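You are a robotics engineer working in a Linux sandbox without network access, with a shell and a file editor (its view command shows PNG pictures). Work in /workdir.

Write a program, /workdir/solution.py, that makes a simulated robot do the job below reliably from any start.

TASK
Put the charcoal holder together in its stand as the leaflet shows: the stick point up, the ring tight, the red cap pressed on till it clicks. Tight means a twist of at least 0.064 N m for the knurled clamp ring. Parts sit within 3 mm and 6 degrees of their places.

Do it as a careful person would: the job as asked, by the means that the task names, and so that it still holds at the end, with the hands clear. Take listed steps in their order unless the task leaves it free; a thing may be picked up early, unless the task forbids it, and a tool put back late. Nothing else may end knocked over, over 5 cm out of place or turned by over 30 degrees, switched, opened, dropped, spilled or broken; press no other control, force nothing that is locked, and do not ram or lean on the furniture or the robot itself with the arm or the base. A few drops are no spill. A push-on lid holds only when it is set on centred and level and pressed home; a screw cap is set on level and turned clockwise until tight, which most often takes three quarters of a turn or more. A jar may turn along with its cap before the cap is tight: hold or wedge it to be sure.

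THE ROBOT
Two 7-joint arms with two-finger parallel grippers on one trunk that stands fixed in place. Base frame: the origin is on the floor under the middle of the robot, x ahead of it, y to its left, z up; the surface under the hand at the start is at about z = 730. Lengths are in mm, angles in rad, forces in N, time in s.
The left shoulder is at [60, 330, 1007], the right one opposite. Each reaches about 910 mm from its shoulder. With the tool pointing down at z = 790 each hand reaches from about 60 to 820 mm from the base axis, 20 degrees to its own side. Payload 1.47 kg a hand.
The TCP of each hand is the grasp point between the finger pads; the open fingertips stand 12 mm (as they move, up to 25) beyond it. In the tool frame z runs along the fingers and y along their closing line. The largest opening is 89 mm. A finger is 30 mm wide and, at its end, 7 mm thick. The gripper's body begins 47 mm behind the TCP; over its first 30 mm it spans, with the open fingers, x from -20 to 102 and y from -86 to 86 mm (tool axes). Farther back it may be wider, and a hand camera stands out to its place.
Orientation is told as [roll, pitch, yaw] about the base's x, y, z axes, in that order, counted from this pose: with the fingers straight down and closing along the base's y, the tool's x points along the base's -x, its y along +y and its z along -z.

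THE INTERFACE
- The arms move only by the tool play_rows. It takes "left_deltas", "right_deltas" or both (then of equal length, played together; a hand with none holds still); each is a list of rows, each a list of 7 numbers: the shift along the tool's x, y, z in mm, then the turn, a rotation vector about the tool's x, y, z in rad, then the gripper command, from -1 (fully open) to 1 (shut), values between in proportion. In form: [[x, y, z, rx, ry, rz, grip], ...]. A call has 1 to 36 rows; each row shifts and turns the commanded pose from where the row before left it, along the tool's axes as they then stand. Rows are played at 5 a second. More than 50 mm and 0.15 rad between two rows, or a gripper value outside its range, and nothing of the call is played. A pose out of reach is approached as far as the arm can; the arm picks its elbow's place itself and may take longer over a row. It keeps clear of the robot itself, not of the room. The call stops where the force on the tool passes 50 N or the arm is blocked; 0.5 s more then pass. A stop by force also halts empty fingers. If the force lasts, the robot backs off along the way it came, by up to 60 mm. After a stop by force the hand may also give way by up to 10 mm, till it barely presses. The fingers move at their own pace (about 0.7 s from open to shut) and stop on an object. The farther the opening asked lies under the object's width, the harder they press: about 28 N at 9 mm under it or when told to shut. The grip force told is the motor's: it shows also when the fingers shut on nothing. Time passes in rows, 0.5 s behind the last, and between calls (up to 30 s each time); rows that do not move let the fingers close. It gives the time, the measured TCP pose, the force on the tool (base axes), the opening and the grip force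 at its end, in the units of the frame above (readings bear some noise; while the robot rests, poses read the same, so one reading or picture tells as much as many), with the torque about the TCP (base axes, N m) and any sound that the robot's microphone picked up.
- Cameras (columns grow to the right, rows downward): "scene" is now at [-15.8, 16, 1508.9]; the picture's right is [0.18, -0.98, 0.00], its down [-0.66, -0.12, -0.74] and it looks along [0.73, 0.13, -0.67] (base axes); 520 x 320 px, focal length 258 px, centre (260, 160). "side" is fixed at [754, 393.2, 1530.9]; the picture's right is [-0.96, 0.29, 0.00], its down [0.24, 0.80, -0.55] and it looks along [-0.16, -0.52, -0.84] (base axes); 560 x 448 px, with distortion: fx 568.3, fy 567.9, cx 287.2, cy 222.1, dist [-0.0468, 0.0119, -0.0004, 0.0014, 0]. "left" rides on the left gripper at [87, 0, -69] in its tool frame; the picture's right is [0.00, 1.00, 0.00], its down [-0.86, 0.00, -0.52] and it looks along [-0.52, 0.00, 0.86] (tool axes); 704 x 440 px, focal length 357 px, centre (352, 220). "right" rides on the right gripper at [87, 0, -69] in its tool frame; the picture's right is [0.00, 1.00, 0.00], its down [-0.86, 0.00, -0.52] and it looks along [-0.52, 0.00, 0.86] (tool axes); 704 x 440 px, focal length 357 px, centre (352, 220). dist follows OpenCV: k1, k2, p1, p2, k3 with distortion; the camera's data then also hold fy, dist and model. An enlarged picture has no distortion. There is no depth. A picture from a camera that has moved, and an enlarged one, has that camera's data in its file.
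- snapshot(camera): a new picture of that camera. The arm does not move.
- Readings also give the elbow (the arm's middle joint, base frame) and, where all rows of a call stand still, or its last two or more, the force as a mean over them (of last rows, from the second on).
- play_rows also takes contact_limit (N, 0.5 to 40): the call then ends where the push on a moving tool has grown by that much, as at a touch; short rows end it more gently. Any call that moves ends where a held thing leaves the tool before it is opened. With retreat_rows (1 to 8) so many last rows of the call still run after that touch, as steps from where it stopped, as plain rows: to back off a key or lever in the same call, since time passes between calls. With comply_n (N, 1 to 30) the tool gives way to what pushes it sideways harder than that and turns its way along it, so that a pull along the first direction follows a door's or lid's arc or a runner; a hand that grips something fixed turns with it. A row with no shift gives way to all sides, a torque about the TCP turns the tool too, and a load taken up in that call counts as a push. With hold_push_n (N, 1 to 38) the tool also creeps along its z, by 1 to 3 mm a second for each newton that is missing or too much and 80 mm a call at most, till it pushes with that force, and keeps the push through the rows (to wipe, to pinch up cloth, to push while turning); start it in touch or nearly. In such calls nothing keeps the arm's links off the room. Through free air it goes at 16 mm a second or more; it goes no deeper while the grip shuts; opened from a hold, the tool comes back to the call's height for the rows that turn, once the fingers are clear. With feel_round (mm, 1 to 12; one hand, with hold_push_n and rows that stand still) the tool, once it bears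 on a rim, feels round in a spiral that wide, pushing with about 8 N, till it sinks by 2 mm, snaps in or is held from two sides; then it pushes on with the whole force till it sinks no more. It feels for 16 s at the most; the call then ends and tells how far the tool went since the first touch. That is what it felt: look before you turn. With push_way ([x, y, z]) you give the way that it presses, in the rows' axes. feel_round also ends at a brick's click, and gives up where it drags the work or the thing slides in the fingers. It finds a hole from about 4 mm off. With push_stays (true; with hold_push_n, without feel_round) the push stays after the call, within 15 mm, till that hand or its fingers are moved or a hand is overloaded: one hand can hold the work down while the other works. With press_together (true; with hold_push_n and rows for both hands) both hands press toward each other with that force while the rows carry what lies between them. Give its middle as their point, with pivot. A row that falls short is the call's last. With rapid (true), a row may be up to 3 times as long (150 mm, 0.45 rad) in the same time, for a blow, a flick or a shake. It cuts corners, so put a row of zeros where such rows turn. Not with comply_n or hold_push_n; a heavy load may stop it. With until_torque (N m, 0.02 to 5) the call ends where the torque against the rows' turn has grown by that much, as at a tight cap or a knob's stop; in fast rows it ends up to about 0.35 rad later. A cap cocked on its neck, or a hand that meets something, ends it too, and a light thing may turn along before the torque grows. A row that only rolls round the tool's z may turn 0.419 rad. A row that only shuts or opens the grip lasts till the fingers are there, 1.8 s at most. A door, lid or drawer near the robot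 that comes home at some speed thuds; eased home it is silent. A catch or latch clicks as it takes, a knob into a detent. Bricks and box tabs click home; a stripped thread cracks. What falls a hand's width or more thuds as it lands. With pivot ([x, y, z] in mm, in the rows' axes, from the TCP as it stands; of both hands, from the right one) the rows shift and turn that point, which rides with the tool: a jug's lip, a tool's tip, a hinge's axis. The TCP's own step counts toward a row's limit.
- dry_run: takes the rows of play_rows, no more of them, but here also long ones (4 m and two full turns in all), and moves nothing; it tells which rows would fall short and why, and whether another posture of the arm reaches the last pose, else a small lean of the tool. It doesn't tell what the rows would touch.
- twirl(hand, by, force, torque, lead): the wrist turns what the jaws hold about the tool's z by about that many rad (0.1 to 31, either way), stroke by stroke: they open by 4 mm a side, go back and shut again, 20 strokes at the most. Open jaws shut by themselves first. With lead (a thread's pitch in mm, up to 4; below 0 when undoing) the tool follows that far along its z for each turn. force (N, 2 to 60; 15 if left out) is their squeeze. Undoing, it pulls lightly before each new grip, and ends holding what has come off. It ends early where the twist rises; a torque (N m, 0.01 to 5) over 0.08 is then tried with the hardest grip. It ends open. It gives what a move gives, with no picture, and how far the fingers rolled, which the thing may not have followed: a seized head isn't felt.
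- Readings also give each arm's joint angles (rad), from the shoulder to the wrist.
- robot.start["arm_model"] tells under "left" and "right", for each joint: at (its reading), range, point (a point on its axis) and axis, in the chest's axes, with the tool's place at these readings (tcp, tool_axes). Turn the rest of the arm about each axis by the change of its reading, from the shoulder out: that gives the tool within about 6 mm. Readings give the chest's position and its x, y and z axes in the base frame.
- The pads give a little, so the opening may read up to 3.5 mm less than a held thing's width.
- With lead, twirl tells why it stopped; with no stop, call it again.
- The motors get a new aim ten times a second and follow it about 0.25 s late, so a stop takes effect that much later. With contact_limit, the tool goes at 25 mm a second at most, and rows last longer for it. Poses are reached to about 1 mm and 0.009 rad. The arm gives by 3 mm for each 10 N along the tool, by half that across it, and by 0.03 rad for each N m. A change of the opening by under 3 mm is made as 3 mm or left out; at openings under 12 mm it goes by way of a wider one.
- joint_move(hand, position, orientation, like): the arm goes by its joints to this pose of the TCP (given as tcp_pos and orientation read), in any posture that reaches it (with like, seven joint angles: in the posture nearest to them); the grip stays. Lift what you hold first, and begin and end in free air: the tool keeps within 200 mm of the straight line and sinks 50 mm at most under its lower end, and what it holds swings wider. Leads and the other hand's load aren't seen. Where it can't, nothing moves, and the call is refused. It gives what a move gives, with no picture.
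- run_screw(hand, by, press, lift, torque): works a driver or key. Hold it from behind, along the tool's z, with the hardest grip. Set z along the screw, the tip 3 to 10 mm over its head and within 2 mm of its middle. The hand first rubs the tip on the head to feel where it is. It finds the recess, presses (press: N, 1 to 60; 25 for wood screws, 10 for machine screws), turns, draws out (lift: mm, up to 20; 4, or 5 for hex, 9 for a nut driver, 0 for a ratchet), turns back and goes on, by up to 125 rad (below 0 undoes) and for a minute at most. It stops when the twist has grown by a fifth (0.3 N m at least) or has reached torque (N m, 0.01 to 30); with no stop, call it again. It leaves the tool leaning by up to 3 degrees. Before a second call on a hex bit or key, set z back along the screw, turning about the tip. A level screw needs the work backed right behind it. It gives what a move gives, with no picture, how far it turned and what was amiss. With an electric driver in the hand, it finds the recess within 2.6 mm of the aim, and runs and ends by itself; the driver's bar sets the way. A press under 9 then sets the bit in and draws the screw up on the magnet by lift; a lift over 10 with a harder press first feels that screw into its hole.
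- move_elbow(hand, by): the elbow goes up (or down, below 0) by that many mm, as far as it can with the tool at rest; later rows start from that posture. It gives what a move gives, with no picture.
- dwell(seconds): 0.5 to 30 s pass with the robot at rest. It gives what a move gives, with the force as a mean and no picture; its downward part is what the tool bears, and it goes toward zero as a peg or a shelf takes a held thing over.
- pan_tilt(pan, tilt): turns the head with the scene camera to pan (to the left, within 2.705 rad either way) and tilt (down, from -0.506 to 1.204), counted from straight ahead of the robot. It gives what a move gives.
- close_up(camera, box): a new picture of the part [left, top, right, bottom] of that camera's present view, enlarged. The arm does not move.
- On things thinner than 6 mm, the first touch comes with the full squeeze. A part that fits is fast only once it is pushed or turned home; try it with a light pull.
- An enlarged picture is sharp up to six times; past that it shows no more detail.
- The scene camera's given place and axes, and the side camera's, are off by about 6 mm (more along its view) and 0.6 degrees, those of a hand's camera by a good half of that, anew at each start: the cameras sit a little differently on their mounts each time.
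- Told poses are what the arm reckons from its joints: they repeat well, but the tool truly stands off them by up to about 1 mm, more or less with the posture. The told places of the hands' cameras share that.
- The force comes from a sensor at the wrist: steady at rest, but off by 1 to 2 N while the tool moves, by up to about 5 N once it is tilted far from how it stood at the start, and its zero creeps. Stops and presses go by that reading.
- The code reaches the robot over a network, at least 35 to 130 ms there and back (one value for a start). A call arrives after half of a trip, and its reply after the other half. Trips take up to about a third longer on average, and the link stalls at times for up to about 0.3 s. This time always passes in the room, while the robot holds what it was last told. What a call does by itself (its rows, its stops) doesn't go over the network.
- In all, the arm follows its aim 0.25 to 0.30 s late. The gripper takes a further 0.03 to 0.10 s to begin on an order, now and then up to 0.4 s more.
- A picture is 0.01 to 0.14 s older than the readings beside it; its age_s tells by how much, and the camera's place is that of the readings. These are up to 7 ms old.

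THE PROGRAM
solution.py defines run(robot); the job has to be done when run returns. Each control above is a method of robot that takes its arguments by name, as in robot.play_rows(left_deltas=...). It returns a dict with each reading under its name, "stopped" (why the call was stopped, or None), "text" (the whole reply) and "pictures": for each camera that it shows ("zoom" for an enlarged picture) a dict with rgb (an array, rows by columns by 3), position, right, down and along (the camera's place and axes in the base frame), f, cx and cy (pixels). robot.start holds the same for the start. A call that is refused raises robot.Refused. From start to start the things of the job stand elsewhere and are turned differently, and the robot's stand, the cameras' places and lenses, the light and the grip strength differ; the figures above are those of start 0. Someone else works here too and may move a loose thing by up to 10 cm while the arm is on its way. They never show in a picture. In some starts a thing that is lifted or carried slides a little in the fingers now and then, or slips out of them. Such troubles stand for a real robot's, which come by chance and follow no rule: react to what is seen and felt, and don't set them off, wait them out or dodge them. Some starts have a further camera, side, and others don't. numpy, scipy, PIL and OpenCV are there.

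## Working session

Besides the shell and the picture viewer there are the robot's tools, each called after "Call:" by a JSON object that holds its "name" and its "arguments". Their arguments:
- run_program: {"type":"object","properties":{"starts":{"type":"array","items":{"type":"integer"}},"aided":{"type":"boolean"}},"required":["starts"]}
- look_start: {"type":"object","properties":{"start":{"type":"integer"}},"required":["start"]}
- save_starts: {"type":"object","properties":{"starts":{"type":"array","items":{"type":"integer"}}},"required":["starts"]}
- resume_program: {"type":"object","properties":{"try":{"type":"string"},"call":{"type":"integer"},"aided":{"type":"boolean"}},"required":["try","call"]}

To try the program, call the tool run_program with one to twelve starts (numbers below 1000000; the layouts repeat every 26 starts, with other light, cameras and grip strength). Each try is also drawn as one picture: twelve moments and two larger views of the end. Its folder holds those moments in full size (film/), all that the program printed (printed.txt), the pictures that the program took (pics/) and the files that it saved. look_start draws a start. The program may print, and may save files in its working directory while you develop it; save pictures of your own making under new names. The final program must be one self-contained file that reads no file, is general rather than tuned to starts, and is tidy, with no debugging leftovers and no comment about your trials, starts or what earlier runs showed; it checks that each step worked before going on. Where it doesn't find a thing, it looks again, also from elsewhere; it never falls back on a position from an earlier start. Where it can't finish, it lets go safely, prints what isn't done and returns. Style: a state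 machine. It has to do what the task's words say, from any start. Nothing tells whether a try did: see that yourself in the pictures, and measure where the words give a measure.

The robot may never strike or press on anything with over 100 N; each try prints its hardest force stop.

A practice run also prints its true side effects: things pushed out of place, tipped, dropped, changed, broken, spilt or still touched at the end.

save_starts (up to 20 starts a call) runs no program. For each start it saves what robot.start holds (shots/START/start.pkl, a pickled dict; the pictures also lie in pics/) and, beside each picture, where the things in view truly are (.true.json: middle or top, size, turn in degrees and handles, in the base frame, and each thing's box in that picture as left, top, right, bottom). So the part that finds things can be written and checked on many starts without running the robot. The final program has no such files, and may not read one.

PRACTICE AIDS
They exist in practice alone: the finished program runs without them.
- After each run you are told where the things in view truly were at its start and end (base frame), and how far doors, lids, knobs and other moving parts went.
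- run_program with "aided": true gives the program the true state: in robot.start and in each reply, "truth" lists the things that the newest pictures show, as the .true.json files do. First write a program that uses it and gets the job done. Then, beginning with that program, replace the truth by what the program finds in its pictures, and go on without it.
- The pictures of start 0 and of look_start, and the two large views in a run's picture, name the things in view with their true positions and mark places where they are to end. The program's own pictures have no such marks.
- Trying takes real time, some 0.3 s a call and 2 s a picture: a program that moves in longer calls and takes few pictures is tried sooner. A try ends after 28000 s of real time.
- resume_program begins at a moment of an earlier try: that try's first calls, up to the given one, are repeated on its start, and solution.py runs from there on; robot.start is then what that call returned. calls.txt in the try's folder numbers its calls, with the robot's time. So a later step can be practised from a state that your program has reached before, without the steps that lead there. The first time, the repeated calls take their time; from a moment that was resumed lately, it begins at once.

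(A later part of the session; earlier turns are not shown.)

```bash
cd /workdir && cut -c1-210 runs/019_start0/log.txt | head -150
```

```text
== prepare barrel left 0
1 play_rows left_deltas=1 -> [488.7, 216.7, 980.1] F[0.0, -0.1, 0.0] T[0.01, 0.0, 0.0] w88.7/0.0 q[ 1.8 -0.6 -1.3  2.1 -0.6  1.3 -2.4] t0.8
2 joint_move hand=left -> [600.3, 440.6, 1000.1] F[0.1, -0.1, 0.1] T[0.03, 0.02, 0.0] w88.7/0.1 q[-0.1 -0.  -0.1  2.1 -0.   0.6  0. ] t4.3
3 dwell seconds=0.5
4 snapshot camera=left
5 play_rows right_deltas=1 -> [545.5, -321.0, 1007.4] F[-0.1, 0.0, -0.2] T[-0.01, -0.01, 0.0] w88.7/0.1 q[ 1.8 -0.5 -1.5  1.9 -0.5  1.4 -2.7] t6.7
6 joint_move hand=right -> [600.0, -440.6, 999.8] F[-0.2, 0.1, 0.5] T[0.03, 0.0, 0.02] w88.7/0.0 q[-0.1 -0.  -0.1  2.2  0.   0.6 -0. ] t10.6
7 dwell seconds=0.5
8 snapshot camera=right
== survey barrel left 9
9 joint_move hand=left -> [580.5, 0.2, 1010.5] F[-0.3, 0.1, 0.1] T[-0.01, -0.04, -0.01] w88.7/0.0 q[ 0.8  0.2 -0.1  1.9 -0.5  0.7  0.9] t14.9
10 play_rows left_deltas=1 -> [580.5, 0.2, 1010.4] F[-0.3, 0.1, 0.1] T[-0.01, -0.03, -0.01] w88.7/0.1 q[ 0.8  0.2 -0.1  1.9 -0.5  0.7  0.9] t16.5
11 dwell seconds=0.5
12 snapshot camera=left
13 close_up camera=left box=[496, 67, 616, 142]
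   FIT barrel q=0.71 moved=[-0.3  0.5  0.2] mid=[ 731.2 -190.2  781.8] tilt=0.1 err=[ 1.2 -0.2 -0.2] true_tilt=0
   FIT barrel q=0.75 moved=[-0.5  1.2  0. ] mid=[ 731.1 -190.3  781.9] tilt=0.1 err=[ 1.1 -0.3 -0.1] true_tilt=0
   FIT barrel q=0.71 moved=[-0.6  1.2  0.2] mid=[ 731.3 -190.2  781.8] tilt=0.1 err=[ 1.3 -0.2 -0.2] true_tilt=0
   FIT barrel q=0.75 moved=[-0.6  0.6  0.1] mid=[ 731.1 -190.3  781.8] tilt=0.0 err=[ 1.1 -0.3 -0.2] true_tilt=0
== approach barrel left 16
14 joint_move hand=left -> [599.8, 439.8, 999.7] F[-0.4, 0.7, 0.3] T[-0.07, -0.02, -0.05] w88.7/0.0 q[-0.2 -0.   0.   2.2 -0.   0.6  0. ] t21.8
15 joint_move hand=right -> [731.5, -189.9, 908.6] F[-0.7, 0.0, 0.3] T[0.06, -0.06, 0.05] w88.7/0.0 q[ 0.4  0.5 -0.2  1.8 -0.2  0.4  0.4] t23.3
16 play_rows right_deltas=1 -> [730.9, -190.4, 909.1] F[-0.4, 0.2, 0.5] T[0.04, -0.02, 0.01] w39.6/0.1 q[ 0.4  0.5 -0.2  1.8 -0.2  0.3  0.4] t24.5
17 dwell seconds=0.5
18 close_up camera=right box=[290, 237, 426, 322]
   FIT barrel q=0.84 moved=[-0.5  0.9  0.1] mid=[ 730.5 -189.4  782. ] tilt=0.0 err=[0.5 0.6 0. ] true_tilt=0
19 play_rows right_deltas=5 contact_limit=6 -> [730.1, -189.5, 866.3] F[-0.4, 0.0, 0.7] T[0.06, -0.01, 0.03] w39.6/0.1 q[ 0.4  0.6 -0.2  1.8 -0.2  0.3  0.4] t28.4
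20 play_rows right_deltas=1 -> [730.2, -189.5, 867.6] F[-0.1, 0.4, 0.8] T[0.01, 0.05, 0.0] w39.6/0.1 q[ 0.4  0.6 -0.2  1.8 -0.2  0.3  0.4] t29.2
21 play_rows right_deltas=1 -> [731.1, -189.2, 867.4] F[-0.5, 0.2, 0.9] T[0.03, 0.0, 0.01] w39.6/0.0 q[ 0.4  0.6 -0.2  1.8 -0.2  0.3  0.4] t30.1
22 play_rows right_deltas=1 -> [730.2, -189.6, 867.5] F[-0.4, 0.2, 0.6] T[0.03, 0.0, 0.01] w39.6/0.0 q[ 0.4  0.6 -0.2  1.8 -0.2  0.3  0.4] t30.9
23 play_rows right_deltas=1 -> [730.1, -189.4, 866.3] F[-0.3, 0.1, 0.5] T[0.05, 0.0, 0.03] w39.6/0.1 q[ 0.4  0.6 -0.2  1.8 -0.2  0.3  0.4] t31.7
24 dwell seconds=0.5
25 close_up camera=right box=[284, 246, 437, 342]
   FIT barrel q=0.84 moved=[-0.1  0.1 -0. ] mid=[ 730.3 -189.3  782. ] tilt=0.1 err=[ 0.3  0.7 -0. ] true_tilt=0
26 play_rows right_deltas=1 contact_limit=6 -> [730.1, -189.4, 866.4] F[-0.5, 0.0, 0.6] T[0.05, -0.02, 0.04] w39.6/0.1 q[ 0.4  0.6 -0.2  1.8 -0.2  0.3  0.4] t34.0
27 play_rows right_deltas=1 -> [730.0, -189.5, 867.2] F[-0.6, 0.2, 0.6] T[0.03, -0.03, 0.02] w39.6/0.1 q[ 0.4  0.6 -0.2  1.8 -0.2  0.3  0.4] t34.8
28 play_rows right_deltas=1 -> [730.0, -189.5, 867.1] F[-0.5, 0.2, 0.6] T[0.04, -0.02, 0.02] w39.6/0.0 q[ 0.4  0.6 -0.2  1.8 -0.2  0.3  0.4] t35.7
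29 play_rows right_deltas=1 -> [731.0, -188.4, 867.3] F[-0.5, 0.4, 0.5] T[0.01, -0.02, 0.01] w39.6/0.0 q[ 0.4  0.6 -0.2  1.8 -0.2  0.3  0.4] t36.5
30 play_rows right_deltas=1 -> [730.0, -189.6, 867.4] F[-0.5, 0.1, 0.4] T[0.05, -0.03, 0.02] w39.6/0.0 q[ 0.4  0.6 -0.2  1.8 -0.2  0.3  0.4] t37.4
   PLAN right 40.0 tilt 0.55
== grasp barrel right 28
31 play_rows right_deltas=12 contact_limit=5 -> [730.3, -189.1, 811.9] F[-0.6, 0.2, 0.7] T[0.03, -0.03, 0.01] w39.6/0.1 q[ 0.4  0.7 -0.2  1.8 -0.2  0.1  0.4] t40.4
32 play_rows right_deltas=1 -> [730.3, -189.0, 812.0] F[-0.6, 0.4, 0.8] T[0.04, -0.02, 0.0] w20.1/28.0 q[ 0.4  0.7 -0.2  1.8 -0.2  0.1  0.4] t41.7
33 play_rows right_deltas=5 -> [730.1, -189.5, 831.8] F[-0.5, 0.3, 0.3] T[0.01, -0.04, 0.0] w20.1/27.8 q[ 0.4  0.6 -0.2  1.8 -0.2  0.2  0.4] t43.3
== carry barrel right 34
34 play_rows right_deltas=3 -> [729.9, -189.7, 916.6] F[-0.4, 0.2, 0.3] T[0.03, -0.02, 0.01] w20.1/27.4 q[ 0.4  0.5 -0.2  1.8 -0.1  0.4  0.4] t44.6
35 joint_move hand=right -> [668.8, 22.0, 916.6] F[-0.1, -0.2, -0.1] T[0.08, -0.02, 0.02] w20.1/28.1 q[ 0.3  0.5  0.2  1.7  0.2  0.4 -0.6] t46.6
36 play_rows right_deltas=6 contact_limit=5 -> [668.9, 21.4, 862.9] F[-0.4, 0.3, 0.2] T[-0.01, -0.04, -0.03] w20.1/28.1 q[ 0.3  0.6  0.3  1.7  0.2  0.3 -0.6] t49.4
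37 dwell seconds=0.5
== aim barrel right 45
38 close_up camera=right box=[242, 253, 493, 410]
   FIT barrel q=0.76 moved=[-0.   0.1 -0.3] mid=[668.9  21.4 832.2] tilt=0.6 err=[-0.1  0.4  0.2] true_tilt=0
   FIT barrel q=0.77 moved=[ 0.   0.2 -0.4] mid=[668.9  21.4 832.1] tilt=0.6 err=[-0.1  0.4  0.1] true_tilt=0
   FIT barrel q=0.77 moved=[-0. -0.  0.] mid=[668.9  21.4 832.1] tilt=0.6 err=[-0.1  0.4  0.1] true_tilt=0
39 close_up camera=right box=[244, 126, 474, 269]
   FIT stand q=0.50 moved=[0.4 1.5 1. ] mid=[701.7  61.3 751. ] tilt=0.0 err=[0.7 0.3 3. ] true_tilt=0
== insert barrel right 48
40 play_rows right_deltas=3 -> [701.0, 61.3, 862.1] F[-0.6, 0.1, -0.5] T[0.04, -0.09, -0.03] w20.1/27.3 q[ 0.4  0.8  0.1  1.4  0.2  0.4 -0.4] t53.0
41 play_rows right_deltas=2 contact_limit=4 -> [701.8, 61.2, 847.6] F[-0.2, 0.1, 0.4] T[0.02, 0.0, 0.0] w20.1/28.1 q[ 0.4  0.8  0.1  1.4  0.2  0.4 -0.4] t54.2
42 dwell seconds=0.5
43 play_rows right_deltas=30 contact_limit=3 -> [702.0, 61.1, 815.3] F[-0.3, 0.3, 0.8] T[0.0, 0.0, 0.0] w20.1/27.5 q[ 0.4  0.9  0.1  1.4  0.2  0.3 -0.4] t61.8 STOP stopped in row 29 (right hand): the force on t
44 play_rows right_deltas=1 -> [702.0, 61.0, 815.3] F[-0.2, 0.3, 0.7] T[-0.02, 0.01, -0.01] w38.4/0.0 q[ 0.4  0.9  0.1  1.4  0.2  0.3 -0.4] t62.9
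45 play_rows right_deltas=3 -> [701.6, 61.2, 830.7] F[-0.2, 0.4, -0.1] T[0.01, -0.04, -0.01] w38.4/0.1 q[ 0.4  0.8  0.1  1.4  0.2  0.4 -0.4] t64.1
== check barrel right 64
46 play_rows right_deltas=3 -> [701.5, 61.0, 912.1] F[-0.3, -0.2, 0.3] T[0.08, -0.02, 0.01] w38.4/0.1 q[ 0.4  0.7  0.1  1.4  0.1  0.5 -0.4] t65.5
47 joint_move hand=right -> [702.2, 60.5, 907.1] F[-0.6, 0.0, 0.4] T[0.06, -0.06, 0.01] w38.4/0.1 q[ 0.5  0.7  0.   1.5  0.   0.4 -0. ] t66.8
48 play_rows right_deltas=1 -> [701.9, 60.9, 907.0] F[-0.6, 0.0, 0.4] T[0.06, -0.06, 0.0] w60.4/0.0 q[ 0.5  0.7  0.   1.5  0.   0.4 -0. ] t68.1
49 dwell seconds=0.5
50 close_up camera=right box=[299, 255, 417, 328]
51 play_rows right_deltas=1 -> [701.8, 61.0, 912.2] F[-0.1, 0.2, 0.2] T[0.04, -0.01, 0.01] w60.4/0.0 q[ 0.5  0.7  0.   1.5  0.   0.4 -0. ] t70.2
52 joint_move hand=right -> [624.9, 14.5, 906.7] F[-0.1, -0.1, 0.7] T[0.05, 0.03, 0.03] w60.4/0.1 q[ 0.5  0.4  0.   2.   0.   0.2 -0. ] t71.5
53 play_rows right_deltas=1 -> [624.8, 14.4, 906.6] F[-0.3, 0.1, 0.7] T[0.03, 0.01, 0.01] w60.4/0.0 q[ 0.5  0.4  0.   2.   0.   0.2 -0. ] t72.4
54 dwell seconds=0.5
55 close_up camera=right box=[292, 101, 427, 185]
   FIT barrel q=0.81 moved=[ 0.2  0.1 -7.4] mid=[701.8  61.2 785.6] tilt=0.2 err=[0.8 0.2 0.6] true_tilt=0
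  check barrel 0.6 0.81
== approach collet right 73
56 play_rows right_deltas=1 -> [624.5, 14.6, 913.3] F[-0.8, 0.2, 0.6] T[0.02, -0.07, -0.02] w60.4/0.2 q[ 0.5  0.4  0.   2.   0.   0.2 -0. ] t76.8
57 joint_move hand=right -> [600.7, -439.4, 1000.1] F[-0.5, 0.5, 0.5] T[-0.01, -0.04, 0.0] w60.4/0.0 q[-0.1 -0.  -0.1  2.1 -0.   0.6  0. ] t79.2
58 joint_move hand=left -> [666.4, -95.2, 912.3] F[0.2, -0.1, -0.1] T[0.03, 0.01, -0.01] w88.7/0.1 q[ 0.6  0.6 -0.   1.5  0.   0.4  0. ] t81.0
59 play_rows left_deltas=1 -> [666.0, -94.8, 912.7] F[0.0, 0.1, 0.4] T[0.02, 0.03, -0.02] w36.0/0.0 q[ 0.6  0.6 -0.   1.5  0.   0.4 -0. ] t82.2
60 dwell seconds=0.5
61 close_up camera=left box=[294, 245, 411, 318]
   FIT collet q=0.82 moved=[-0.3  0.5  0.2] mid=[665.7 -94.6 763.3] tilt=0.0 err=[0.7 0.4 0.3] true_tilt=0
62 play_rows left_deltas=10 contact_limit=6 -> [665.8, -95.3, 817.9] F[0.1, 0.2, 0.6] T[0.0, 0.05, -0.01] w35.5/0.1 q[0.6 0.8 0.  1.5 0.  0.2 0. ] t88.1
63 play_rows left_deltas=1 -> [665.5, -94.1, 816.2] F[-0.2, 0.2, 0.5] T[0.0, 0.01, 0.0] w35.5/0.0 q[0.6 0.8 0.  1.5 0.  0.2 0. ] t88.9
64 play_rows left_deltas=1 -> [665.6, -94.3, 817.7] F[-0.1, 0.0, 0.7] T[0.03, 0.03, 0.01] w35.5/0.1 q[0.6 0.8 0.  1.5 0.  0.2 0. ] t89.8
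65 dwell seconds=0.5
66 close_up camera=left box=[293, 278, 412, 353]
   FIT collet q=0.81 moved=[-0.2 -0.   0. ] mid=[665.5 -94.6 763.4] tilt=0.1 err=[0.5 0.4 0.4] true_tilt=0
67 play_rows left_deltas=1 contact_limit=6 -> [665.6, -94.3, 817.5] F[-0.1, 0.1, 0.6] T[0.02, 0.02, 0.0] w35.5/0.1 q[0.6 0.8 0.  1.5 0.  0.2 0. ] t92.0
68 play_rows left_deltas=1 -> [665.6, -94.3, 817.5] F[-0.1, 0.0, 0.7] T[0.03, 0.03, 0.0] w35.5/0.0 q[0.6 0.8 0.  1.5 0.  0.2 0. ] t92.8
69 play_rows left_deltas=1 -> [664.3, -94.4, 817.3] F[0.0, 0.1, 0.5] T[0.03, 0.03, -0.01] w36.0/0.1 q[0.6 0.8 0.  1.6 0.  0.2 0. ] t93.7
70 play_rows left_deltas=1 -> [665.5, -94.9, 816.5] F[0.0, 0.1, 0.6] T[0.04, 0.04, -0.01] w35.5/0.0 q[0.6 0.8 0.  1.5 0.  0.2 0. ] t94.5
71 play_rows left_deltas=1 -> [665.4, -94.3, 817.7] F[0.0, 0.0, 0.5] T[0.04, 0.04, -0.01] w36.0/0.1 q[0.6 0.8 0.  1.5 0.  0.2 0. ] t95.4
   PLAN left 36.0 tilt 0.55
== grasp collet left 87
72 play_rows left_deltas=6 contact_limit=5 -> [665.3, -94.4, 788.4] F[-0.2, -0.1, 0.7] T[0.05, 0.02, 0.02] w35.5/0.0 q[ 0.6  0.9  0.   1.5 -0.   0.2  0. ] t97.2
73 play_rows left_deltas=1 -> [665.3, -94.4, 788.7] F[0.1, -0.1, 0.7] T[0.04, 0.03, 0.0] w15.6/28.2 q[ 0.6  0.9  0.   1.5 -0.   0.2  0. ] t98.5
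74 play_rows left_deltas=5 -> [665.1, -94.2, 808.9] F[-0.1, 0.0, 0.4] T[0.03, 0.03, -0.02] w15.6/27.4 q[ 0.6  0.8  0.   1.5 -0.   0.2  0. ] t100.1
== carry collet left 91
75 play_rows left_deltas=3 -> [665.1, -94.1, 893.6] F[0.1, 0.1, 0.4] T[0.01, 0.05, -0.03] w15.6/28.1 q[ 0.6  0.7  0.   1.5 -0.   0.4  0. ] t101.5
76 joint_move hand=left -> [654.7, 76.8, 893.3] F[0.0, 0.1, 0.2] T[0.01, 0.02, -0.02] w15.6/27.4 q[ 0.5  0.4 -0.1  2.  -0.1  0.2  0.1] t103.7
77 play_rows left_deltas=1 contact_limit=5 -> [654.7, 78.1, 893.0] F[0.0, 0.0, 0.0] T[0.01, 0.01, -0.01] w15.6/27.8 q[ 0.5  0.4 -0.1  2.  -0.1  0.2  0.1] t105.3
78 dwell seconds=0.5
== aim collet left 98
79 close_up camera=left box=[277, 285, 428, 379]
   FIT collet q=0.82 moved=[-0.2  0.1  0.2] mid=[654.6  77.9 868. ] tilt=0.6 err=[ 0.6 -0.1 -0. ] true_tilt=0
   FIT collet q=0.83 moved=[-0.2  0.1  0.3] mid=[654.6  77.9 868. ] tilt=0.6 err=[ 0.6 -0.1  0. ] true_tilt=0
   FIT collet q=0.84 moved=[ 0.  -0.   0.2] mid=[654.7  77.8 868.3] tilt=0.7 err=[ 0.7 -0.2  0.3] true_tilt=0
80 close_up camera=left box=[291, 167, 413, 243]
   FIT barrel q=0.92 moved=[ 0.1 -0.3 -0. ] mid=[701.9  60.9 785.5] tilt=0.2 err=[ 0.9 -0.1  0.5] true_tilt=0
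== insert collet left 100
81 play_rows left_deltas=3 -> [701.5, 60.7, 892.9] F[0.4, 0.1, 0.1] T[-0.01, 0.08, -0.02] w15.6/28.1 q[ 0.4  0.5 -0.   1.8 -0.   0.3  0.1] t108.8
82 play_rows left_deltas=2 contact_limit=4 -> [701.2, 61.1, 875.6] F[0.0, 0.1, 0.2] T[0.01, 0.02, -0.01] w15.6/27.3 q[ 0.4  0.6 -0.   1.8 -0.   0.3  0.1] t110.1
83 play_rows left_deltas=1 -> [701.5, 61.1, 877.1] F[0.1, 0.2, 0.2] T[-0.01, 0.04, -0.03] w15.6/28.0 q[ 0.4  0.6 -0.   1.8 -0.   0.3  0.1] t110.9
84 play_rows left_deltas=1 -> [701.5, 61.0, 877.1] F[0.0, 0.2, 0.2] T[-0.01, 0.04, -0.02] w15.6/28.1 q[ 0.4  0.6 -0.   1.8 -0.   0.3  0.1] t111.7
85 play_rows left_deltas=1 -> [702.6, 60.4, 877.0] F[0.1, 0.0, 0.3] T[0.01, 0.05, -0.01] w15.6/27.7 q[ 0.4  0.6 -0.   1.8 -0.   0.3  0.1] t112.6
86 play_rows left_deltas=1 -> [701.2, 61.2, 875.9] F[0.0, 0.1, 0.1] T[-0.01, 0.04, -0.02] w15.6/27.3 q[ 0.4  0.6 -0.   1.8 -0.   0.3  0.1] t113.5
87 dwell seconds=0.5
88 play_rows left_deltas=10 contact_limit=3 -> [701.6, 61.2, 864.6] F[-0.1, 0.2, 0.2] T[-0.01, 0.03, -0.02] w15.6/27.7 q[ 0.4  0.6 -0.   1.8 -0.   0.2  0.1] t117.2
89 play_rows left_deltas=1 -> [701.6, 61.2, 864.6] F[0.1, 0.2, 0.5] T[0.0, 0.05, -0.01] w33.7/0.1 q[ 0.4  0.6 -0.   1.8 -0.   0.2  0.1] t118.3
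90 play_rows left_deltas=4 -> [701.6, 61.0, 879.9] F[0.1, 0.1, 0.3] T[0.0, 0.04, -0.02] w33.7/0.0 q[ 0.4  0.6 -0.   1.8 -0.   0.3  0.1] t119.7
== check collet left 113
91 play_rows left_deltas=2 -> [701.6, 60.5, 923.5] F[0.2, -0.2, 0.1] T[0.04, 0.04, -0.01] w33.7/0.0 q[ 0.4  0.5 -0.   1.7 -0.   0.4  0.1] t120.8
92 joint_move hand=left -> [701.4, 60.6, 918.2] F[0.3, 0.2, 0.5] T[0.01, 0.07, -0.03] w33.7/0.1 q[ 0.4  0.5  0.   1.8 -0.   0.3  0. ] t121.7
93 play_rows left_deltas=1 -> [701.6, 60.8, 918.3] F[0.2, 0.2, 0.4] T[0.0, 0.06, -0.05] w60.4/0.1 q[ 0.4  0.5  0.   1.8 -0.   0.3  0. ] t123.0
94 dwell seconds=0.5
95 close_up camera=left box=[293, 268, 410, 342]
96 play_rows left_deltas=1 -> [701.2, 61.2, 922.4] F[-0.1, 0.2, 0.1] T[0.0, 0.01, -0.03] w60.4/0.1 q[ 0.4  0.5  0.   1.8 -0.   0.3  0. ] t125.0
97 joint_move hand=left -> [618.6, 95.5, 917.6] F[0.3, 0.1, 0.4] T[0.01, 0.06, -0.04] w60.4/0.1 q[ 0.4  0.2  0.   2.2 -0.   0.1  0. ] t126.5
98 play_rows left_deltas=1 -> [618.6, 95.4, 917.8] F[0.4, 0.3, 0.5] T[-0.01, 0.07, -0.06] w60.4/0.0 q[ 0.4  0.2  0.   2.2 -0.   0.1  0. ] t127.3
99 dwell seconds=0.5
100 close_up camera=left box=[292, 107, 409, 180]
   FIT collet q=0.85 moved=[-0.1  0.2 -8.1] mid=[701.8  61.  827.4] tilt=0.1 err=[ 0.8 -0.   0.4] true_tilt=0
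  check collet -0.1 0.85
== approach stick left 120
101 play_rows left_deltas=1 -> [618.7, 95.3, 923.1] F[0.3, 0.0, 0.2] T[0.0, 0.05, -0.02] w60.4/0.2 q[ 0.4  0.2  0.   2.2 -0.   0.2  0. ] t129.9
102 joint_move hand=left -> [599.5, 441.2, 999.9] F[0.1, -0.1, 0.1] T[0.02, 0.03, -0.01] w60.4/0.1 q[ 0.  -0.  -0.2  2.2 -0.   0.6  0. ] t131.5
103 joint_move hand=right -> [731.3, -122.5, 922.3] F[-0.3, -0.2, 0.7] T[0.07, 0.01, 0.03] w60.4/0.0 q[ 0.3  0.5  0.   1.7 -0.   0.4  0. ] t133.1
104 play_rows right_deltas=1 -> [731.0, -124.8, 922.2] F[-0.4, 0.1, 1.0] T[0.02, 0.0, 0.0] w28.4/0.0 q[ 0.3  0.5  0.   1.7 -0.   0.4  0. ] t135.2
105 dwell seconds=0.5
106 close_up camera=right box=[299, 236, 416, 309]
   FIT stick q=0.81 moved=[-0.5  0.9  0.3] mid=[ 730.5 -124.1  776.9] tilt=0.1 err=[ 0.5  0.9 -0.1] true_tilt=0
107 play_rows right_deltas=7 contact_limit=6 -> [729.9, -123.7, 858.5] F[0.0, 0.5, 0.9] T[-0.02, 0.05, -0.02] w28.4/0.0 q[ 0.3  0.6  0.   1.7 -0.   0.2  0. ] t139.8
108 play_rows right_deltas=1 -> [731.2, -124.4, 858.7] F[-0.5, 0.4, 0.7] T[0.0, -0.02, -0.03] w28.4/0.0 q[ 0.3  0.6  0.   1.7 -0.   0.2  0. ] t140.7
109 play_rows right_deltas=1 -> [729.7, -123.7, 858.5] F[-0.5, 0.3, 0.5] T[0.01, -0.04, -0.03] w28.4/0.0 q[ 0.3  0.6  0.   1.7 -0.   0.2  0. ] t141.5
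110 play_rows right_deltas=1 -> [731.1, -123.6, 859.5] F[-0.8, 0.6, 1.2] T[-0.04, -0.01, -0.06] w28.4/0.0 q[ 0.3  0.6  0.   1.7 -0.   0.2  0. ] t142.4
111 play_rows right_deltas=1 -> [731.0, -124.7, 858.3] F[-0.9, 0.4, 0.6] T[0.0, -0.07, -0.04] w28.4/0.1 q[ 0.3  0.6  0.   1.7 -0.   0.2  0. ] t143.2
112 dwell seconds=0.5
```

View /workdir/runs/019_start0/fits0.jpg

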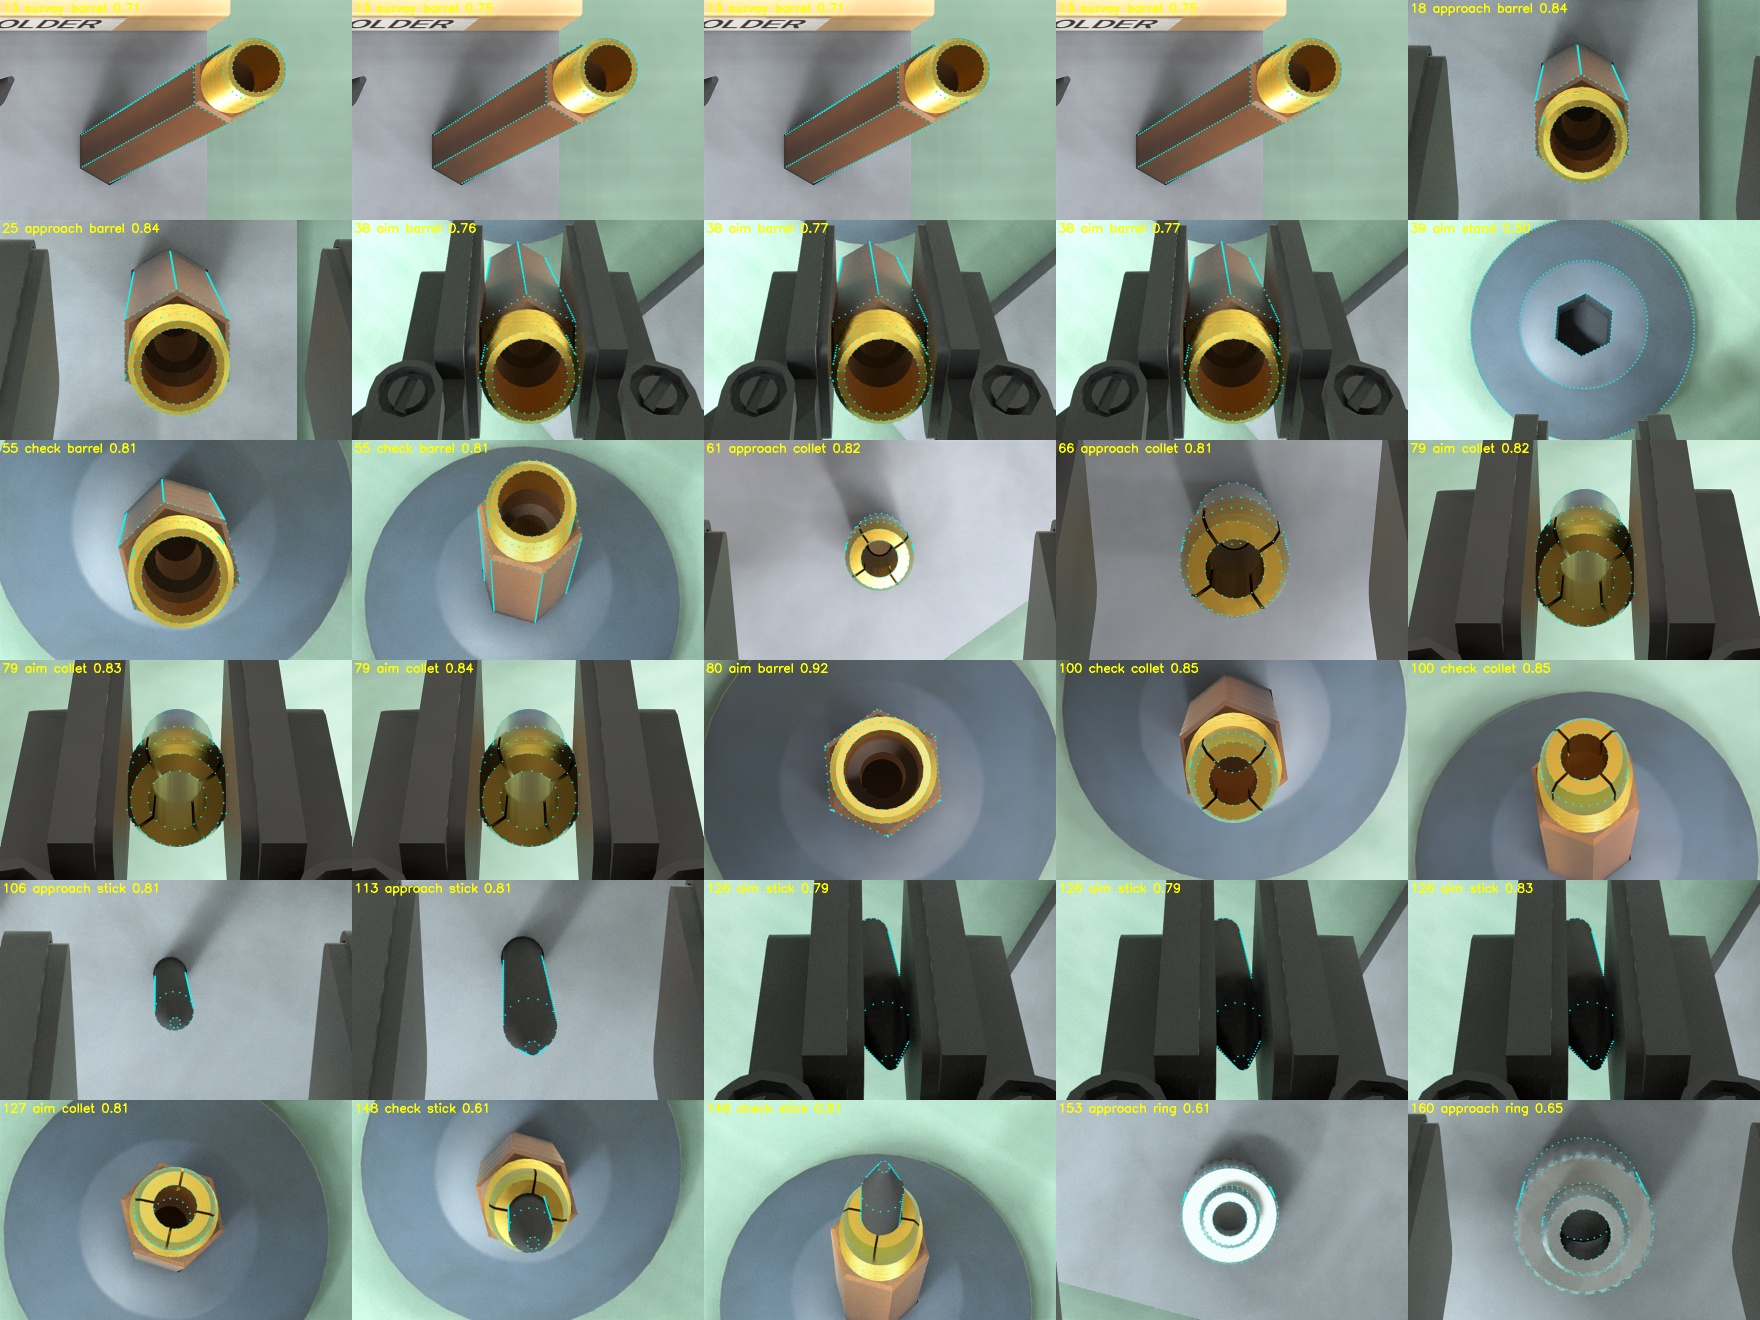

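View /workdir/runs/019_start0/film.png

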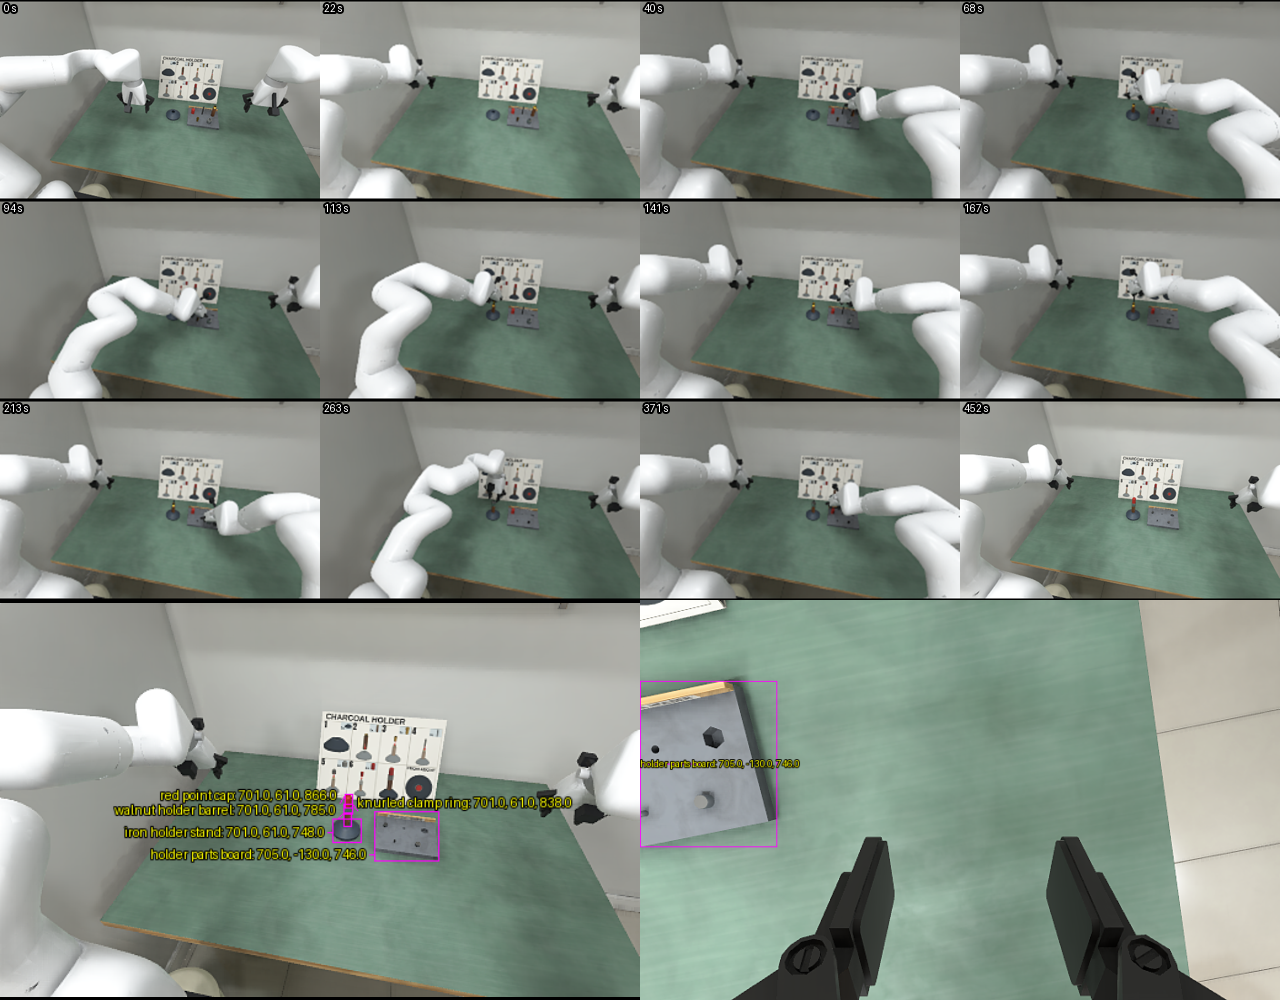

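```bash
cd /workdir && cut -c1-230 runs/019_start0/log.txt | sed -n '/== insert ring/,$p' | sed 's/ q\[[^]]*\]//' | head -130; cat shots/*/pics/*.true.json | grep -o '"name": "[^"]*"' | sort | uniq -c
```

```text
== insert ring right 202
175 play_rows right_deltas=3 -> [702.5, 61.9, 928.5] F[-0.2, 0.1, 0.4] T[0.02, -0.01, 0.0] w26.9/28.4 t222.5
176 play_rows right_deltas=2 contact_limit=4 -> [702.2, 61.5, 911.4] F[-0.2, 0.1, 0.1] T[0.02, -0.02, 0.01] w26.9/28.0 t223.8
177 play_rows right_deltas=1 -> [702.3, 61.6, 911.8] F[-0.2, 0.1, 0.1] T[0.03, -0.01, 0.0] w26.9/27.7 t224.6
178 play_rows right_deltas=1 -> [701.0, 62.4, 911.9] F[-0.2, 0.4, 0.1] T[-0.02, -0.01, -0.03] w26.9/28.3 t225.5
179 play_rows right_deltas=1 -> [702.3, 62.5, 910.6] F[-0.1, 0.4, 0.2] T[-0.01, 0.01, -0.03] w26.9/28.2 t226.3
180 play_rows right_deltas=1 -> [702.7, 61.7, 911.7] F[-0.6, 0.6, 0.2] T[-0.04, -0.05, -0.05] w26.9/28.1 t227.1
181 dwell seconds=0.5
182 play_rows right_deltas=36 contact_limit=3 -> [702.1, 61.7, 869.0] F[-0.2, 0.2, 0.1] T[0.02, -0.03, -0.01] w26.9/27.9 t236.1
183 play_rows right_deltas=12 contact_limit=3 -> [702.3, 61.7, 857.7] F[-0.4, 0.3, 0.8] T[0.0, -0.05, -0.02] w26.9/27.3 t239.2 STOP stopped in row 12 (right hand): the force on the tool change
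184 play_rows right_deltas=1 -> [702.3, 61.7, 857.7] F[-0.4, 0.3, 0.5] T[-0.01, -0.03, -0.01] w44.9/0.1 t240.2
185 play_rows right_deltas=4 -> [702.2, 61.4, 872.8] F[-0.3, 0.1, -0.1] T[0.04, -0.07, 0.0] w44.9/0.0 t241.7
== check ring right 225
186 play_rows right_deltas=3 -> [702.6, 61.9, 955.5] F[0.1, 0.4, 0.8] T[-0.02, 0.03, 0.0] w44.9/0.1 t243.0
187 joint_move hand=right -> [702.2, 61.8, 932.0] F[-0.3, 0.3, 0.2] T[0.02, -0.04, -0.02] w44.9/0.0 t244.2
188 play_rows right_deltas=1 -> [702.2, 61.8, 932.0] F[-0.4, 0.2, 0.3] T[0.02, -0.05, -0.02] w59.7/0.1 t245.3
189 dwell seconds=0.5
190 close_up camera=right box=[299, 258, 419, 333]
191 play_rows right_deltas=1 -> [701.5, 61.4, 955.5] F[-0.7, 0.3, 0.6] T[-0.01, -0.08, -0.05] w59.7/0.1 t247.5
192 joint_move hand=right -> [624.5, 14.7, 932.3] F[-0.3, 0.4, 0.5] T[0.0, -0.02, -0.02] w59.7/0.0 t248.9
193 play_rows right_deltas=1 -> [624.8, 14.7, 932.2] F[-0.4, 0.3, 0.4] T[0.01, -0.02, -0.03] w59.7/0.0 t249.8
194 dwell seconds=0.5
195 close_up camera=right box=[298, 97, 421, 174]
   FIT ring q=0.59 moved=[ 0.4  0.2 -7.6] mid=[702.   61.7 840.9] tilt=0.3 err=[-0.   0.7 -0.1] true_tilt=0
  check ring 0.4 0.59
== tighten cap right 233
196 play_rows right_deltas=1 -> [624.3, 14.3, 954.9] F[-0.3, 0.4, 0.3] T[0.0, -0.03, -0.02] w59.7/0.1 t252.4
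197 joint_move hand=right -> [599.2, -441.0, 1000.4] F[-0.2, 0.3, 0.9] T[-0.01, 0.01, -0.01] w59.7/0.1 t254.1
198 joint_move hand=left -> [702.0, 61.5, 917.6] F[0.1, -0.6, -0.7] T[0.09, 0.01, 0.0] w60.4/0.0 t256.6
199 play_rows left_deltas=1 -> [702.1, 61.6, 917.7] F[-0.1, -0.6, 0.0] T[0.08, -0.02, 0.0] w44.4/0.0 t257.6
200 dwell seconds=0.5
201 close_up camera=left box=[280, 188, 424, 278]
   FIT ring q=0.51 moved=[ 0.1 -0.4 -0.1] mid=[702.1  61.3 840.9] tilt=0.3 err=[ 0.1  0.3 -0.1] true_tilt=0
202 play_rows left_deltas=3 -> [702.0, 61.8, 894.5] F[0.1, -0.6, 0.1] T[0.09, 0.01, 0.0] w44.4/0.1 t260.2
203 play_rows left_deltas=1 -> [702.1, 60.6, 894.0] F[0.0, -0.5, 0.1] T[0.07, 0.0, -0.01] w44.4/0.1 t261.1
204 play_rows left_deltas=1 -> [701.8, 61.8, 895.0] F[0.1, -0.7, 0.0] T[0.09, 0.02, 0.0] w44.4/0.0 t261.9
205 play_rows left_deltas=1 -> [701.6, 61.5, 893.8] F[0.1, -0.7, 0.0] T[0.11, 0.01, -0.01] w44.4/0.1 t262.8
206 play_rows left_deltas=1 -> [703.0, 60.5, 895.1] F[0.1, -0.5, -0.1] T[0.08, 0.01, 0.0] w44.4/0.1 t263.6
207 play_rows left_deltas=5 contact_limit=5 -> [701.6, 61.4, 854.8] F[-0.1, -0.6, -0.1] T[0.08, -0.02, -0.02] w44.4/0.1 t265.9
208 play_rows left_deltas=1 -> [701.7, 61.3, 854.4] F[0.2, -0.4, 0.0] T[0.04, 0.02, -0.02] w44.4/0.0 t266.7
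209 play_rows left_deltas=1 -> [702.8, 61.8, 854.0] F[0.1, -0.5, 0.0] T[0.06, 0.02, -0.01] w44.4/0.1 t267.6
210 play_rows left_deltas=1 -> [701.8, 61.3, 854.7] F[-0.1, -0.5, 0.0] T[0.07, -0.02, -0.01] w44.4/0.0 t268.4
211 play_rows left_deltas=1 -> [702.0, 61.3, 854.7] F[-0.1, -0.4, -0.2] T[0.06, -0.02, -0.01] w44.4/0.2 t269.2
212 twirl hand=left by=25.0 force=15 lead=1.0 torque=0.1 -> [701.9, 61.4, 851.5] F[-0.1, -0.4, 0.0] T[0.05, 0.01, -0.01] w40.8/0.0 t331.6
  twirl 18.675 None
213 twirl hand=left by=25.0 force=15 lead=1.0 torque=0.1 -> [701.8, 61.5, 851.2] F[-0.1, -0.5, 0.1] T[0.06, -0.01, -0.01] w40.8/0.0 t351.7 STOP the twist at the wrist rose to the torque asked 
  twirl 0.297 the twist at the wrist rose to the torque asked for
214 play_rows left_deltas=1 -> [701.9, 61.5, 851.2] F[-0.1, -0.6, 0.1] T[0.08, -0.01, -0.02] w44.0/0.0 t353.1
== approach cap left 365
215 play_rows left_deltas=4 -> [701.4, 60.9, 955.2] F[-0.4, -0.7, -0.8] T[0.1, -0.06, -0.01] w44.0/0.1 t354.6
216 joint_move hand=left -> [600.0, 440.6, 999.9] F[-0.1, -0.4, 0.5] T[0.04, 0.02, 0.01] w44.0/0.0 t357.2
217 joint_move hand=right -> [730.4, -63.7, 955.6] F[-0.7, 0.0, 0.9] T[0.04, -0.03, 0.01] w59.7/0.0 t358.9
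218 play_rows right_deltas=1 -> [731.0, -64.9, 955.8] F[-0.4, 0.7, 0.7] T[-0.04, -0.01, -0.05] w41.7/0.1 t359.9
219 dwell seconds=0.5
220 close_up camera=right box=[297, 228, 414, 302]
   FIT cap q=0.93 moved=[-0.4  1.1 -0.1] mid=[730.8 -64.  765.9] tilt=0.4 err=[ 0.8  1.  -1.1] true_tilt=0
221 play_rows right_deltas=14 contact_limit=6 -> [730.7, -64.6, 822.0] F[-0.5, 0.3, 0.6] T[0.0, -0.02, -0.02] w41.7/0.0 t367.2
222 play_rows right_deltas=1 -> [730.6, -64.8, 823.3] F[-0.5, 0.2, 0.6] T[0.02, -0.03, -0.01] w41.7/0.1 t368.1
223 play_rows right_deltas=1 -> [730.4, -63.4, 823.1] F[-0.5, 0.3, 0.4] T[0.0, -0.04, -0.02] w41.7/0.0 t368.9
224 play_rows right_deltas=1 -> [730.4, -63.5, 823.0] F[-0.5, 0.3, 0.5] T[0.0, -0.04, -0.01] w41.7/0.0 t369.8
225 play_rows right_deltas=1 -> [730.6, -64.7, 823.0] F[-0.7, 0.5, 0.2] T[-0.01, -0.08, -0.04] w41.7/0.1 t370.6
226 dwell seconds=0.5
227 close_up camera=right box=[286, 254, 432, 345]
   FIT cap q=0.88 moved=[-0.6 -0.3  0.2] mid=[730.2 -64.3 766.1] tilt=0.4 err=[ 0.2  0.7 -0.9] true_tilt=0
228 play_rows right_deltas=1 contact_limit=6 -> [730.6, -64.6, 823.0] F[-0.8, 0.6, 0.2] T[-0.02, -0.1, -0.05] w41.7/0.0 t372.8
229 play_rows right_deltas=1 -> [729.3, -64.7, 822.1] F[-0.7, 0.6, 0.3] T[-0.04, -0.07, -0.05] w41.7/0.0 t373.7
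230 play_rows right_deltas=1 -> [730.8, -64.7, 823.6] F[-0.8, 0.6, 0.4] T[-0.03, -0.08, -0.04] w41.7/0.2 t374.5
231 play_rows right_deltas=1 -> [729.2, -63.9, 822.1] F[-0.6, 0.5, 0.6] T[-0.03, -0.04, -0.04] w41.7/0.0 t375.4
232 play_rows right_deltas=1 -> [729.8, -65.2, 823.4] F[-0.7, -0.1, 0.5] T[0.05, -0.06, 0.0] w41.7/0.1 t376.2
   PLAN right 42.0 tilt 0.55
== grasp cap right 381
233 play_rows right_deltas=9 contact_limit=5 -> [730.0, -64.4, 781.2] F[-0.9, 0.7, 0.2] T[-0.03, -0.11, -0.05] w41.7/0.0 t378.7
234 play_rows right_deltas=1 -> [729.9, -64.4, 781.0] F[-0.9, 0.6, 0.2] T[-0.03, -0.11, -0.05] w21.6/28.0 t380.2
235 play_rows right_deltas=5 -> [729.8, -64.5, 801.0] F[-0.6, 0.4, 0.2] T[0.01, -0.07, -0.03] w21.6/28.2 t381.9
== carry cap right 386
236 play_rows right_deltas=5 -> [729.6, -64.4, 928.6] F[-0.8, 0.5, 0.0] T[0.01, -0.12, -0.03] w21.6/27.8 t383.6
237 joint_move hand=right -> [662.5, 30.6, 929.7] F[-1.0, 0.4, 0.7] T[-0.03, -0.11, -0.06] w21.6/27.8 t384.6
238 play_rows right_deltas=1 contact_limit=5 -> [662.4, 30.5, 928.4] F[-0.8, 0.5, 0.3] T[-0.03, -0.09, -0.06] w21.6/28.1 t385.5
239 dwell seconds=0.5
== aim cap right 391
240 close_up camera=right box=[262, 262, 467, 390]
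   FIT cap q=0.79 moved=[-0.  -0.2  0.4] mid=[662.7  30.5 914. ] tilt=0.2 err=[-0.3  0.5 -0. ] true_tilt=0
   FIT cap q=0.79 moved=[-0.  -0.2  0.5] mid=[662.7  30.6 914.1] tilt=0.2 err=[-0.3  0.6  0.1] true_tilt=0
   FIT cap q=0.79 moved=[-0.   0.  -0.1] mid=[662.7  30.5 914. ] tilt=0.2 err=[-0.3  0.5  0. ] true_tilt=0
241 close_up camera=right box=[289, 151, 429, 239]
   FIT ring q=0.71 moved=[-0.4 -0.   0.2] mid=[701.7  61.3 838.1] tilt=0.3 err=[0.7 0.3 0.1] true_tilt=0
== insert cap right 394
242 play_rows right_deltas=3 -> [701.6, 61.1, 928.7] F[-0.4, 0.8, 0.3] T[-0.06, -0.05, -0.06] w21.6/27.4 t388.6
243 play_rows right_deltas=2 contact_limit=4 -> [701.1, 61.4, 911.8] F[-0.9, 0.4, 0.6] T[-0.02, -0.08, -0.05] w21.6/27.8 t389.9
244 play_rows right_deltas=1 -> [701.1, 61.4, 911.7] F[-0.8, 0.5, 0.6] T[-0.04, -0.07, -0.06] w21.6/28.0 t390.7
245 play_rows right_deltas=1 -> [702.6, 60.6, 911.6] F[-0.6, 0.4, 0.4] T[0.0, -0.07, -0.04] w21.6/28.4 t391.6
246 play_rows right_deltas=1 -> [701.2, 61.5, 911.8] F[-0.8, 0.1, 0.1] T[0.05, -0.11, -0.02] w21.6/27.8 t392.4
247 play_rows right_deltas=1 -> [701.2, 61.5, 911.5] F[-0.8, 0.1, 0.1] T[0.03, -0.1, -0.03] w21.6/28.0 t393.3
248 dwell seconds=0.5
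249 play_rows right_deltas=28 contact_limit=3 -> [701.9, 61.5, 881.1] F[-0.8, 0.4, 1.5] T[-0.05, -0.06, -0.04] w21.6/28.7 t400.9 STOP stopped in row 28 (right hand): the force on the tool chan
250 play_rows right_deltas=1 -> [701.9, 61.5, 881.0] F[-0.7, 0.6, 0.8] T[-0.06, -0.06, -0.05] w39.6/0.1 t402.0
251 play_rows right_deltas=3 -> [701.9, 60.6, 896.2] F[-0.9, 0.2, 0.4] T[0.01, -0.11, -0.04] w39.6/0.0 t403.2
== check cap right 412
252 play_rows right_deltas=3 -> [701.3, 60.5, 965.1] F[-0.7, 0.5, 0.2] T[-0.03, -0.09, -0.04] w39.6/0.1 t404.5
253 joint_move hand=right -> [701.3, 61.3, 961.5] F[-1.0, 0.5, 0.4] T[-0.01, -0.08, -0.06] w39.6/0.1 t405.5
254 play_rows right_deltas=1 -> [701.3, 61.1, 961.3] F[-0.8, 0.4, 0.5] T[-0.01, -0.08, -0.05] w60.4/0.0 t406.6
255 dwell seconds=0.5
256 close_up camera=right box=[301, 256, 418, 330]
257 play_rows right_deltas=1 -> [701.4, 61.0, 965.8] F[-0.6, 0.5, 0.3] T[-0.01, -0.06, -0.04] w60.4/0.1 t408.7
258 joint_move hand=right -> [624.9, 14.3, 961.3] F[-0.7, 0.2, 0.7] T[0.02, -0.05, -0.02] w60.4/0.1 t410.0
259 play_rows right_deltas=1 -> [624.8, 14.3, 961.1] F[-0.8, 0.1, 0.6] T[0.04, -0.07, -0.02] w60.4/0.1 t410.9
260 dwell seconds=0.5
261 close_up camera=right box=[300, 98, 417, 172]
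   FIT cap q=0.75 moved=[ 0.5  0.6 -7.5] mid=[702.1  61.8 867.5] tilt=0.4 err=[0.1 0.8 0.5] true_tilt=0
  check cap 0.5 0.75
== press cap right 418
262 play_rows right_deltas=1 -> [624.7, 14.3, 966.8] F[-0.4, 0.4, 0.2] T[0.02, -0.06, -0.02] w60.4/0.0 t413.3
263 joint_move hand=right -> [600.3, -439.4, 999.8] F[-0.6, 0.4, 0.2] T[-0.02, -0.08, -0.01] w60.4/0.0 t415.8
264 joint_move hand=left -> [701.8, 61.2, 946.8] F[0.2, -0.3, -0.2] T[0.05, 0.03, -0.04] w44.0/0.1 t418.6
265 play_rows left_deltas=1 -> [701.9, 61.7, 946.8] F[0.2, -0.4, 0.0] T[0.06, 0.03, -0.04] w44.0/0.0 t419.4
266 dwell seconds=0.5
267 close_up camera=left box=[283, 192, 421, 278]
   FIT cap q=0.78 moved=[ 0.2 -0.3 -0.6] mid=[702.3  61.4 866.9] tilt=0.4 err=[ 0.3  0.4 -0.1] true_tilt=0
268 play_rows left_deltas=1 -> [701.9, 61.7, 946.8] F[0.0, -0.3, -0.1] T[0.06, 0.01, -0.04] w0.0/18.6 t422.0
269 play_rows left_deltas=4 contact_limit=5 -> [702.0, 61.5, 914.9] F[0.2, -0.4, 0.3] T[0.05, 0.02, -0.02] w0.0/18.3 t424.0
270 play_rows left_deltas=1 -> [702.0, 61.3, 915.0] F[0.2, -0.3, -0.1] T[0.04, 0.03, -0.03] w0.0/18.5 t424.8
271 dwell seconds=0.5
272 play_rows left_deltas=10 contact_limit=3 -> [702.3, 61.0, 910.3] F[0.2, -0.3, 0.7] T[0.06, 0.05, -0.02] w0.0/22.5 t428.4 STOP stopped in row 9 (left hand): the force on the tool changed by
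273 play_rows left_deltas=1 -> [702.5, 60.9, 910.3] F[0.2, -0.3, 1.6] T[0.05, 0.04, -0.02] w0.0/22.0 t429.2
274 play_rows left_deltas=1 -> [702.8, 60.7, 910.2] F[0.0, -0.2, 4.1] T[0.06, 0.04, -0.03] w0.0/21.9 t430.1
275 play_rows left_deltas=1 -> [702.6, 61.0, 910.2] F[-0.2, -0.3, 5.3] T[0.06, 0.02, -0.02] w0.0/21.7 t430.9
276 play_rows left_deltas=1 -> [703.0, 60.1, 909.9] F[0.0, -0.2, 7.4] T[0.09, 0.03, -0.02] w0.0/22.0 t431.8
277 play_rows left_deltas=1 -> [703.5, 60.6, 909.9] F[-0.4, -0.3, 8.3] T[0.06, 0.02, -0.02] w0.0/21.8 t432.6
278 play_rows left_deltas=1 -> [703.5, 60.7, 909.8] F[-0.3, -0.3, 10.5] T[0.07, 0.02, -0.02] w0.0/21.7 t433.5
279 play_rows left_deltas=1 -> [703.6, 60.7, 909.8] F[-0.5, -0.4, 11.7] T[0.07, 0.02, -0.01] w0.0/22.3 t434.3
    132 "name": "brass collet"
    112 "name": "holder parts board"
    132 "name": "iron holder stand"
    132 "name": "knurled clamp ring"
      8 "name": "leaflet"
    132 "name": "red point cap"
    132 "name": "thick charcoal stick"
    132 "name": "walnut holder barrel"
```

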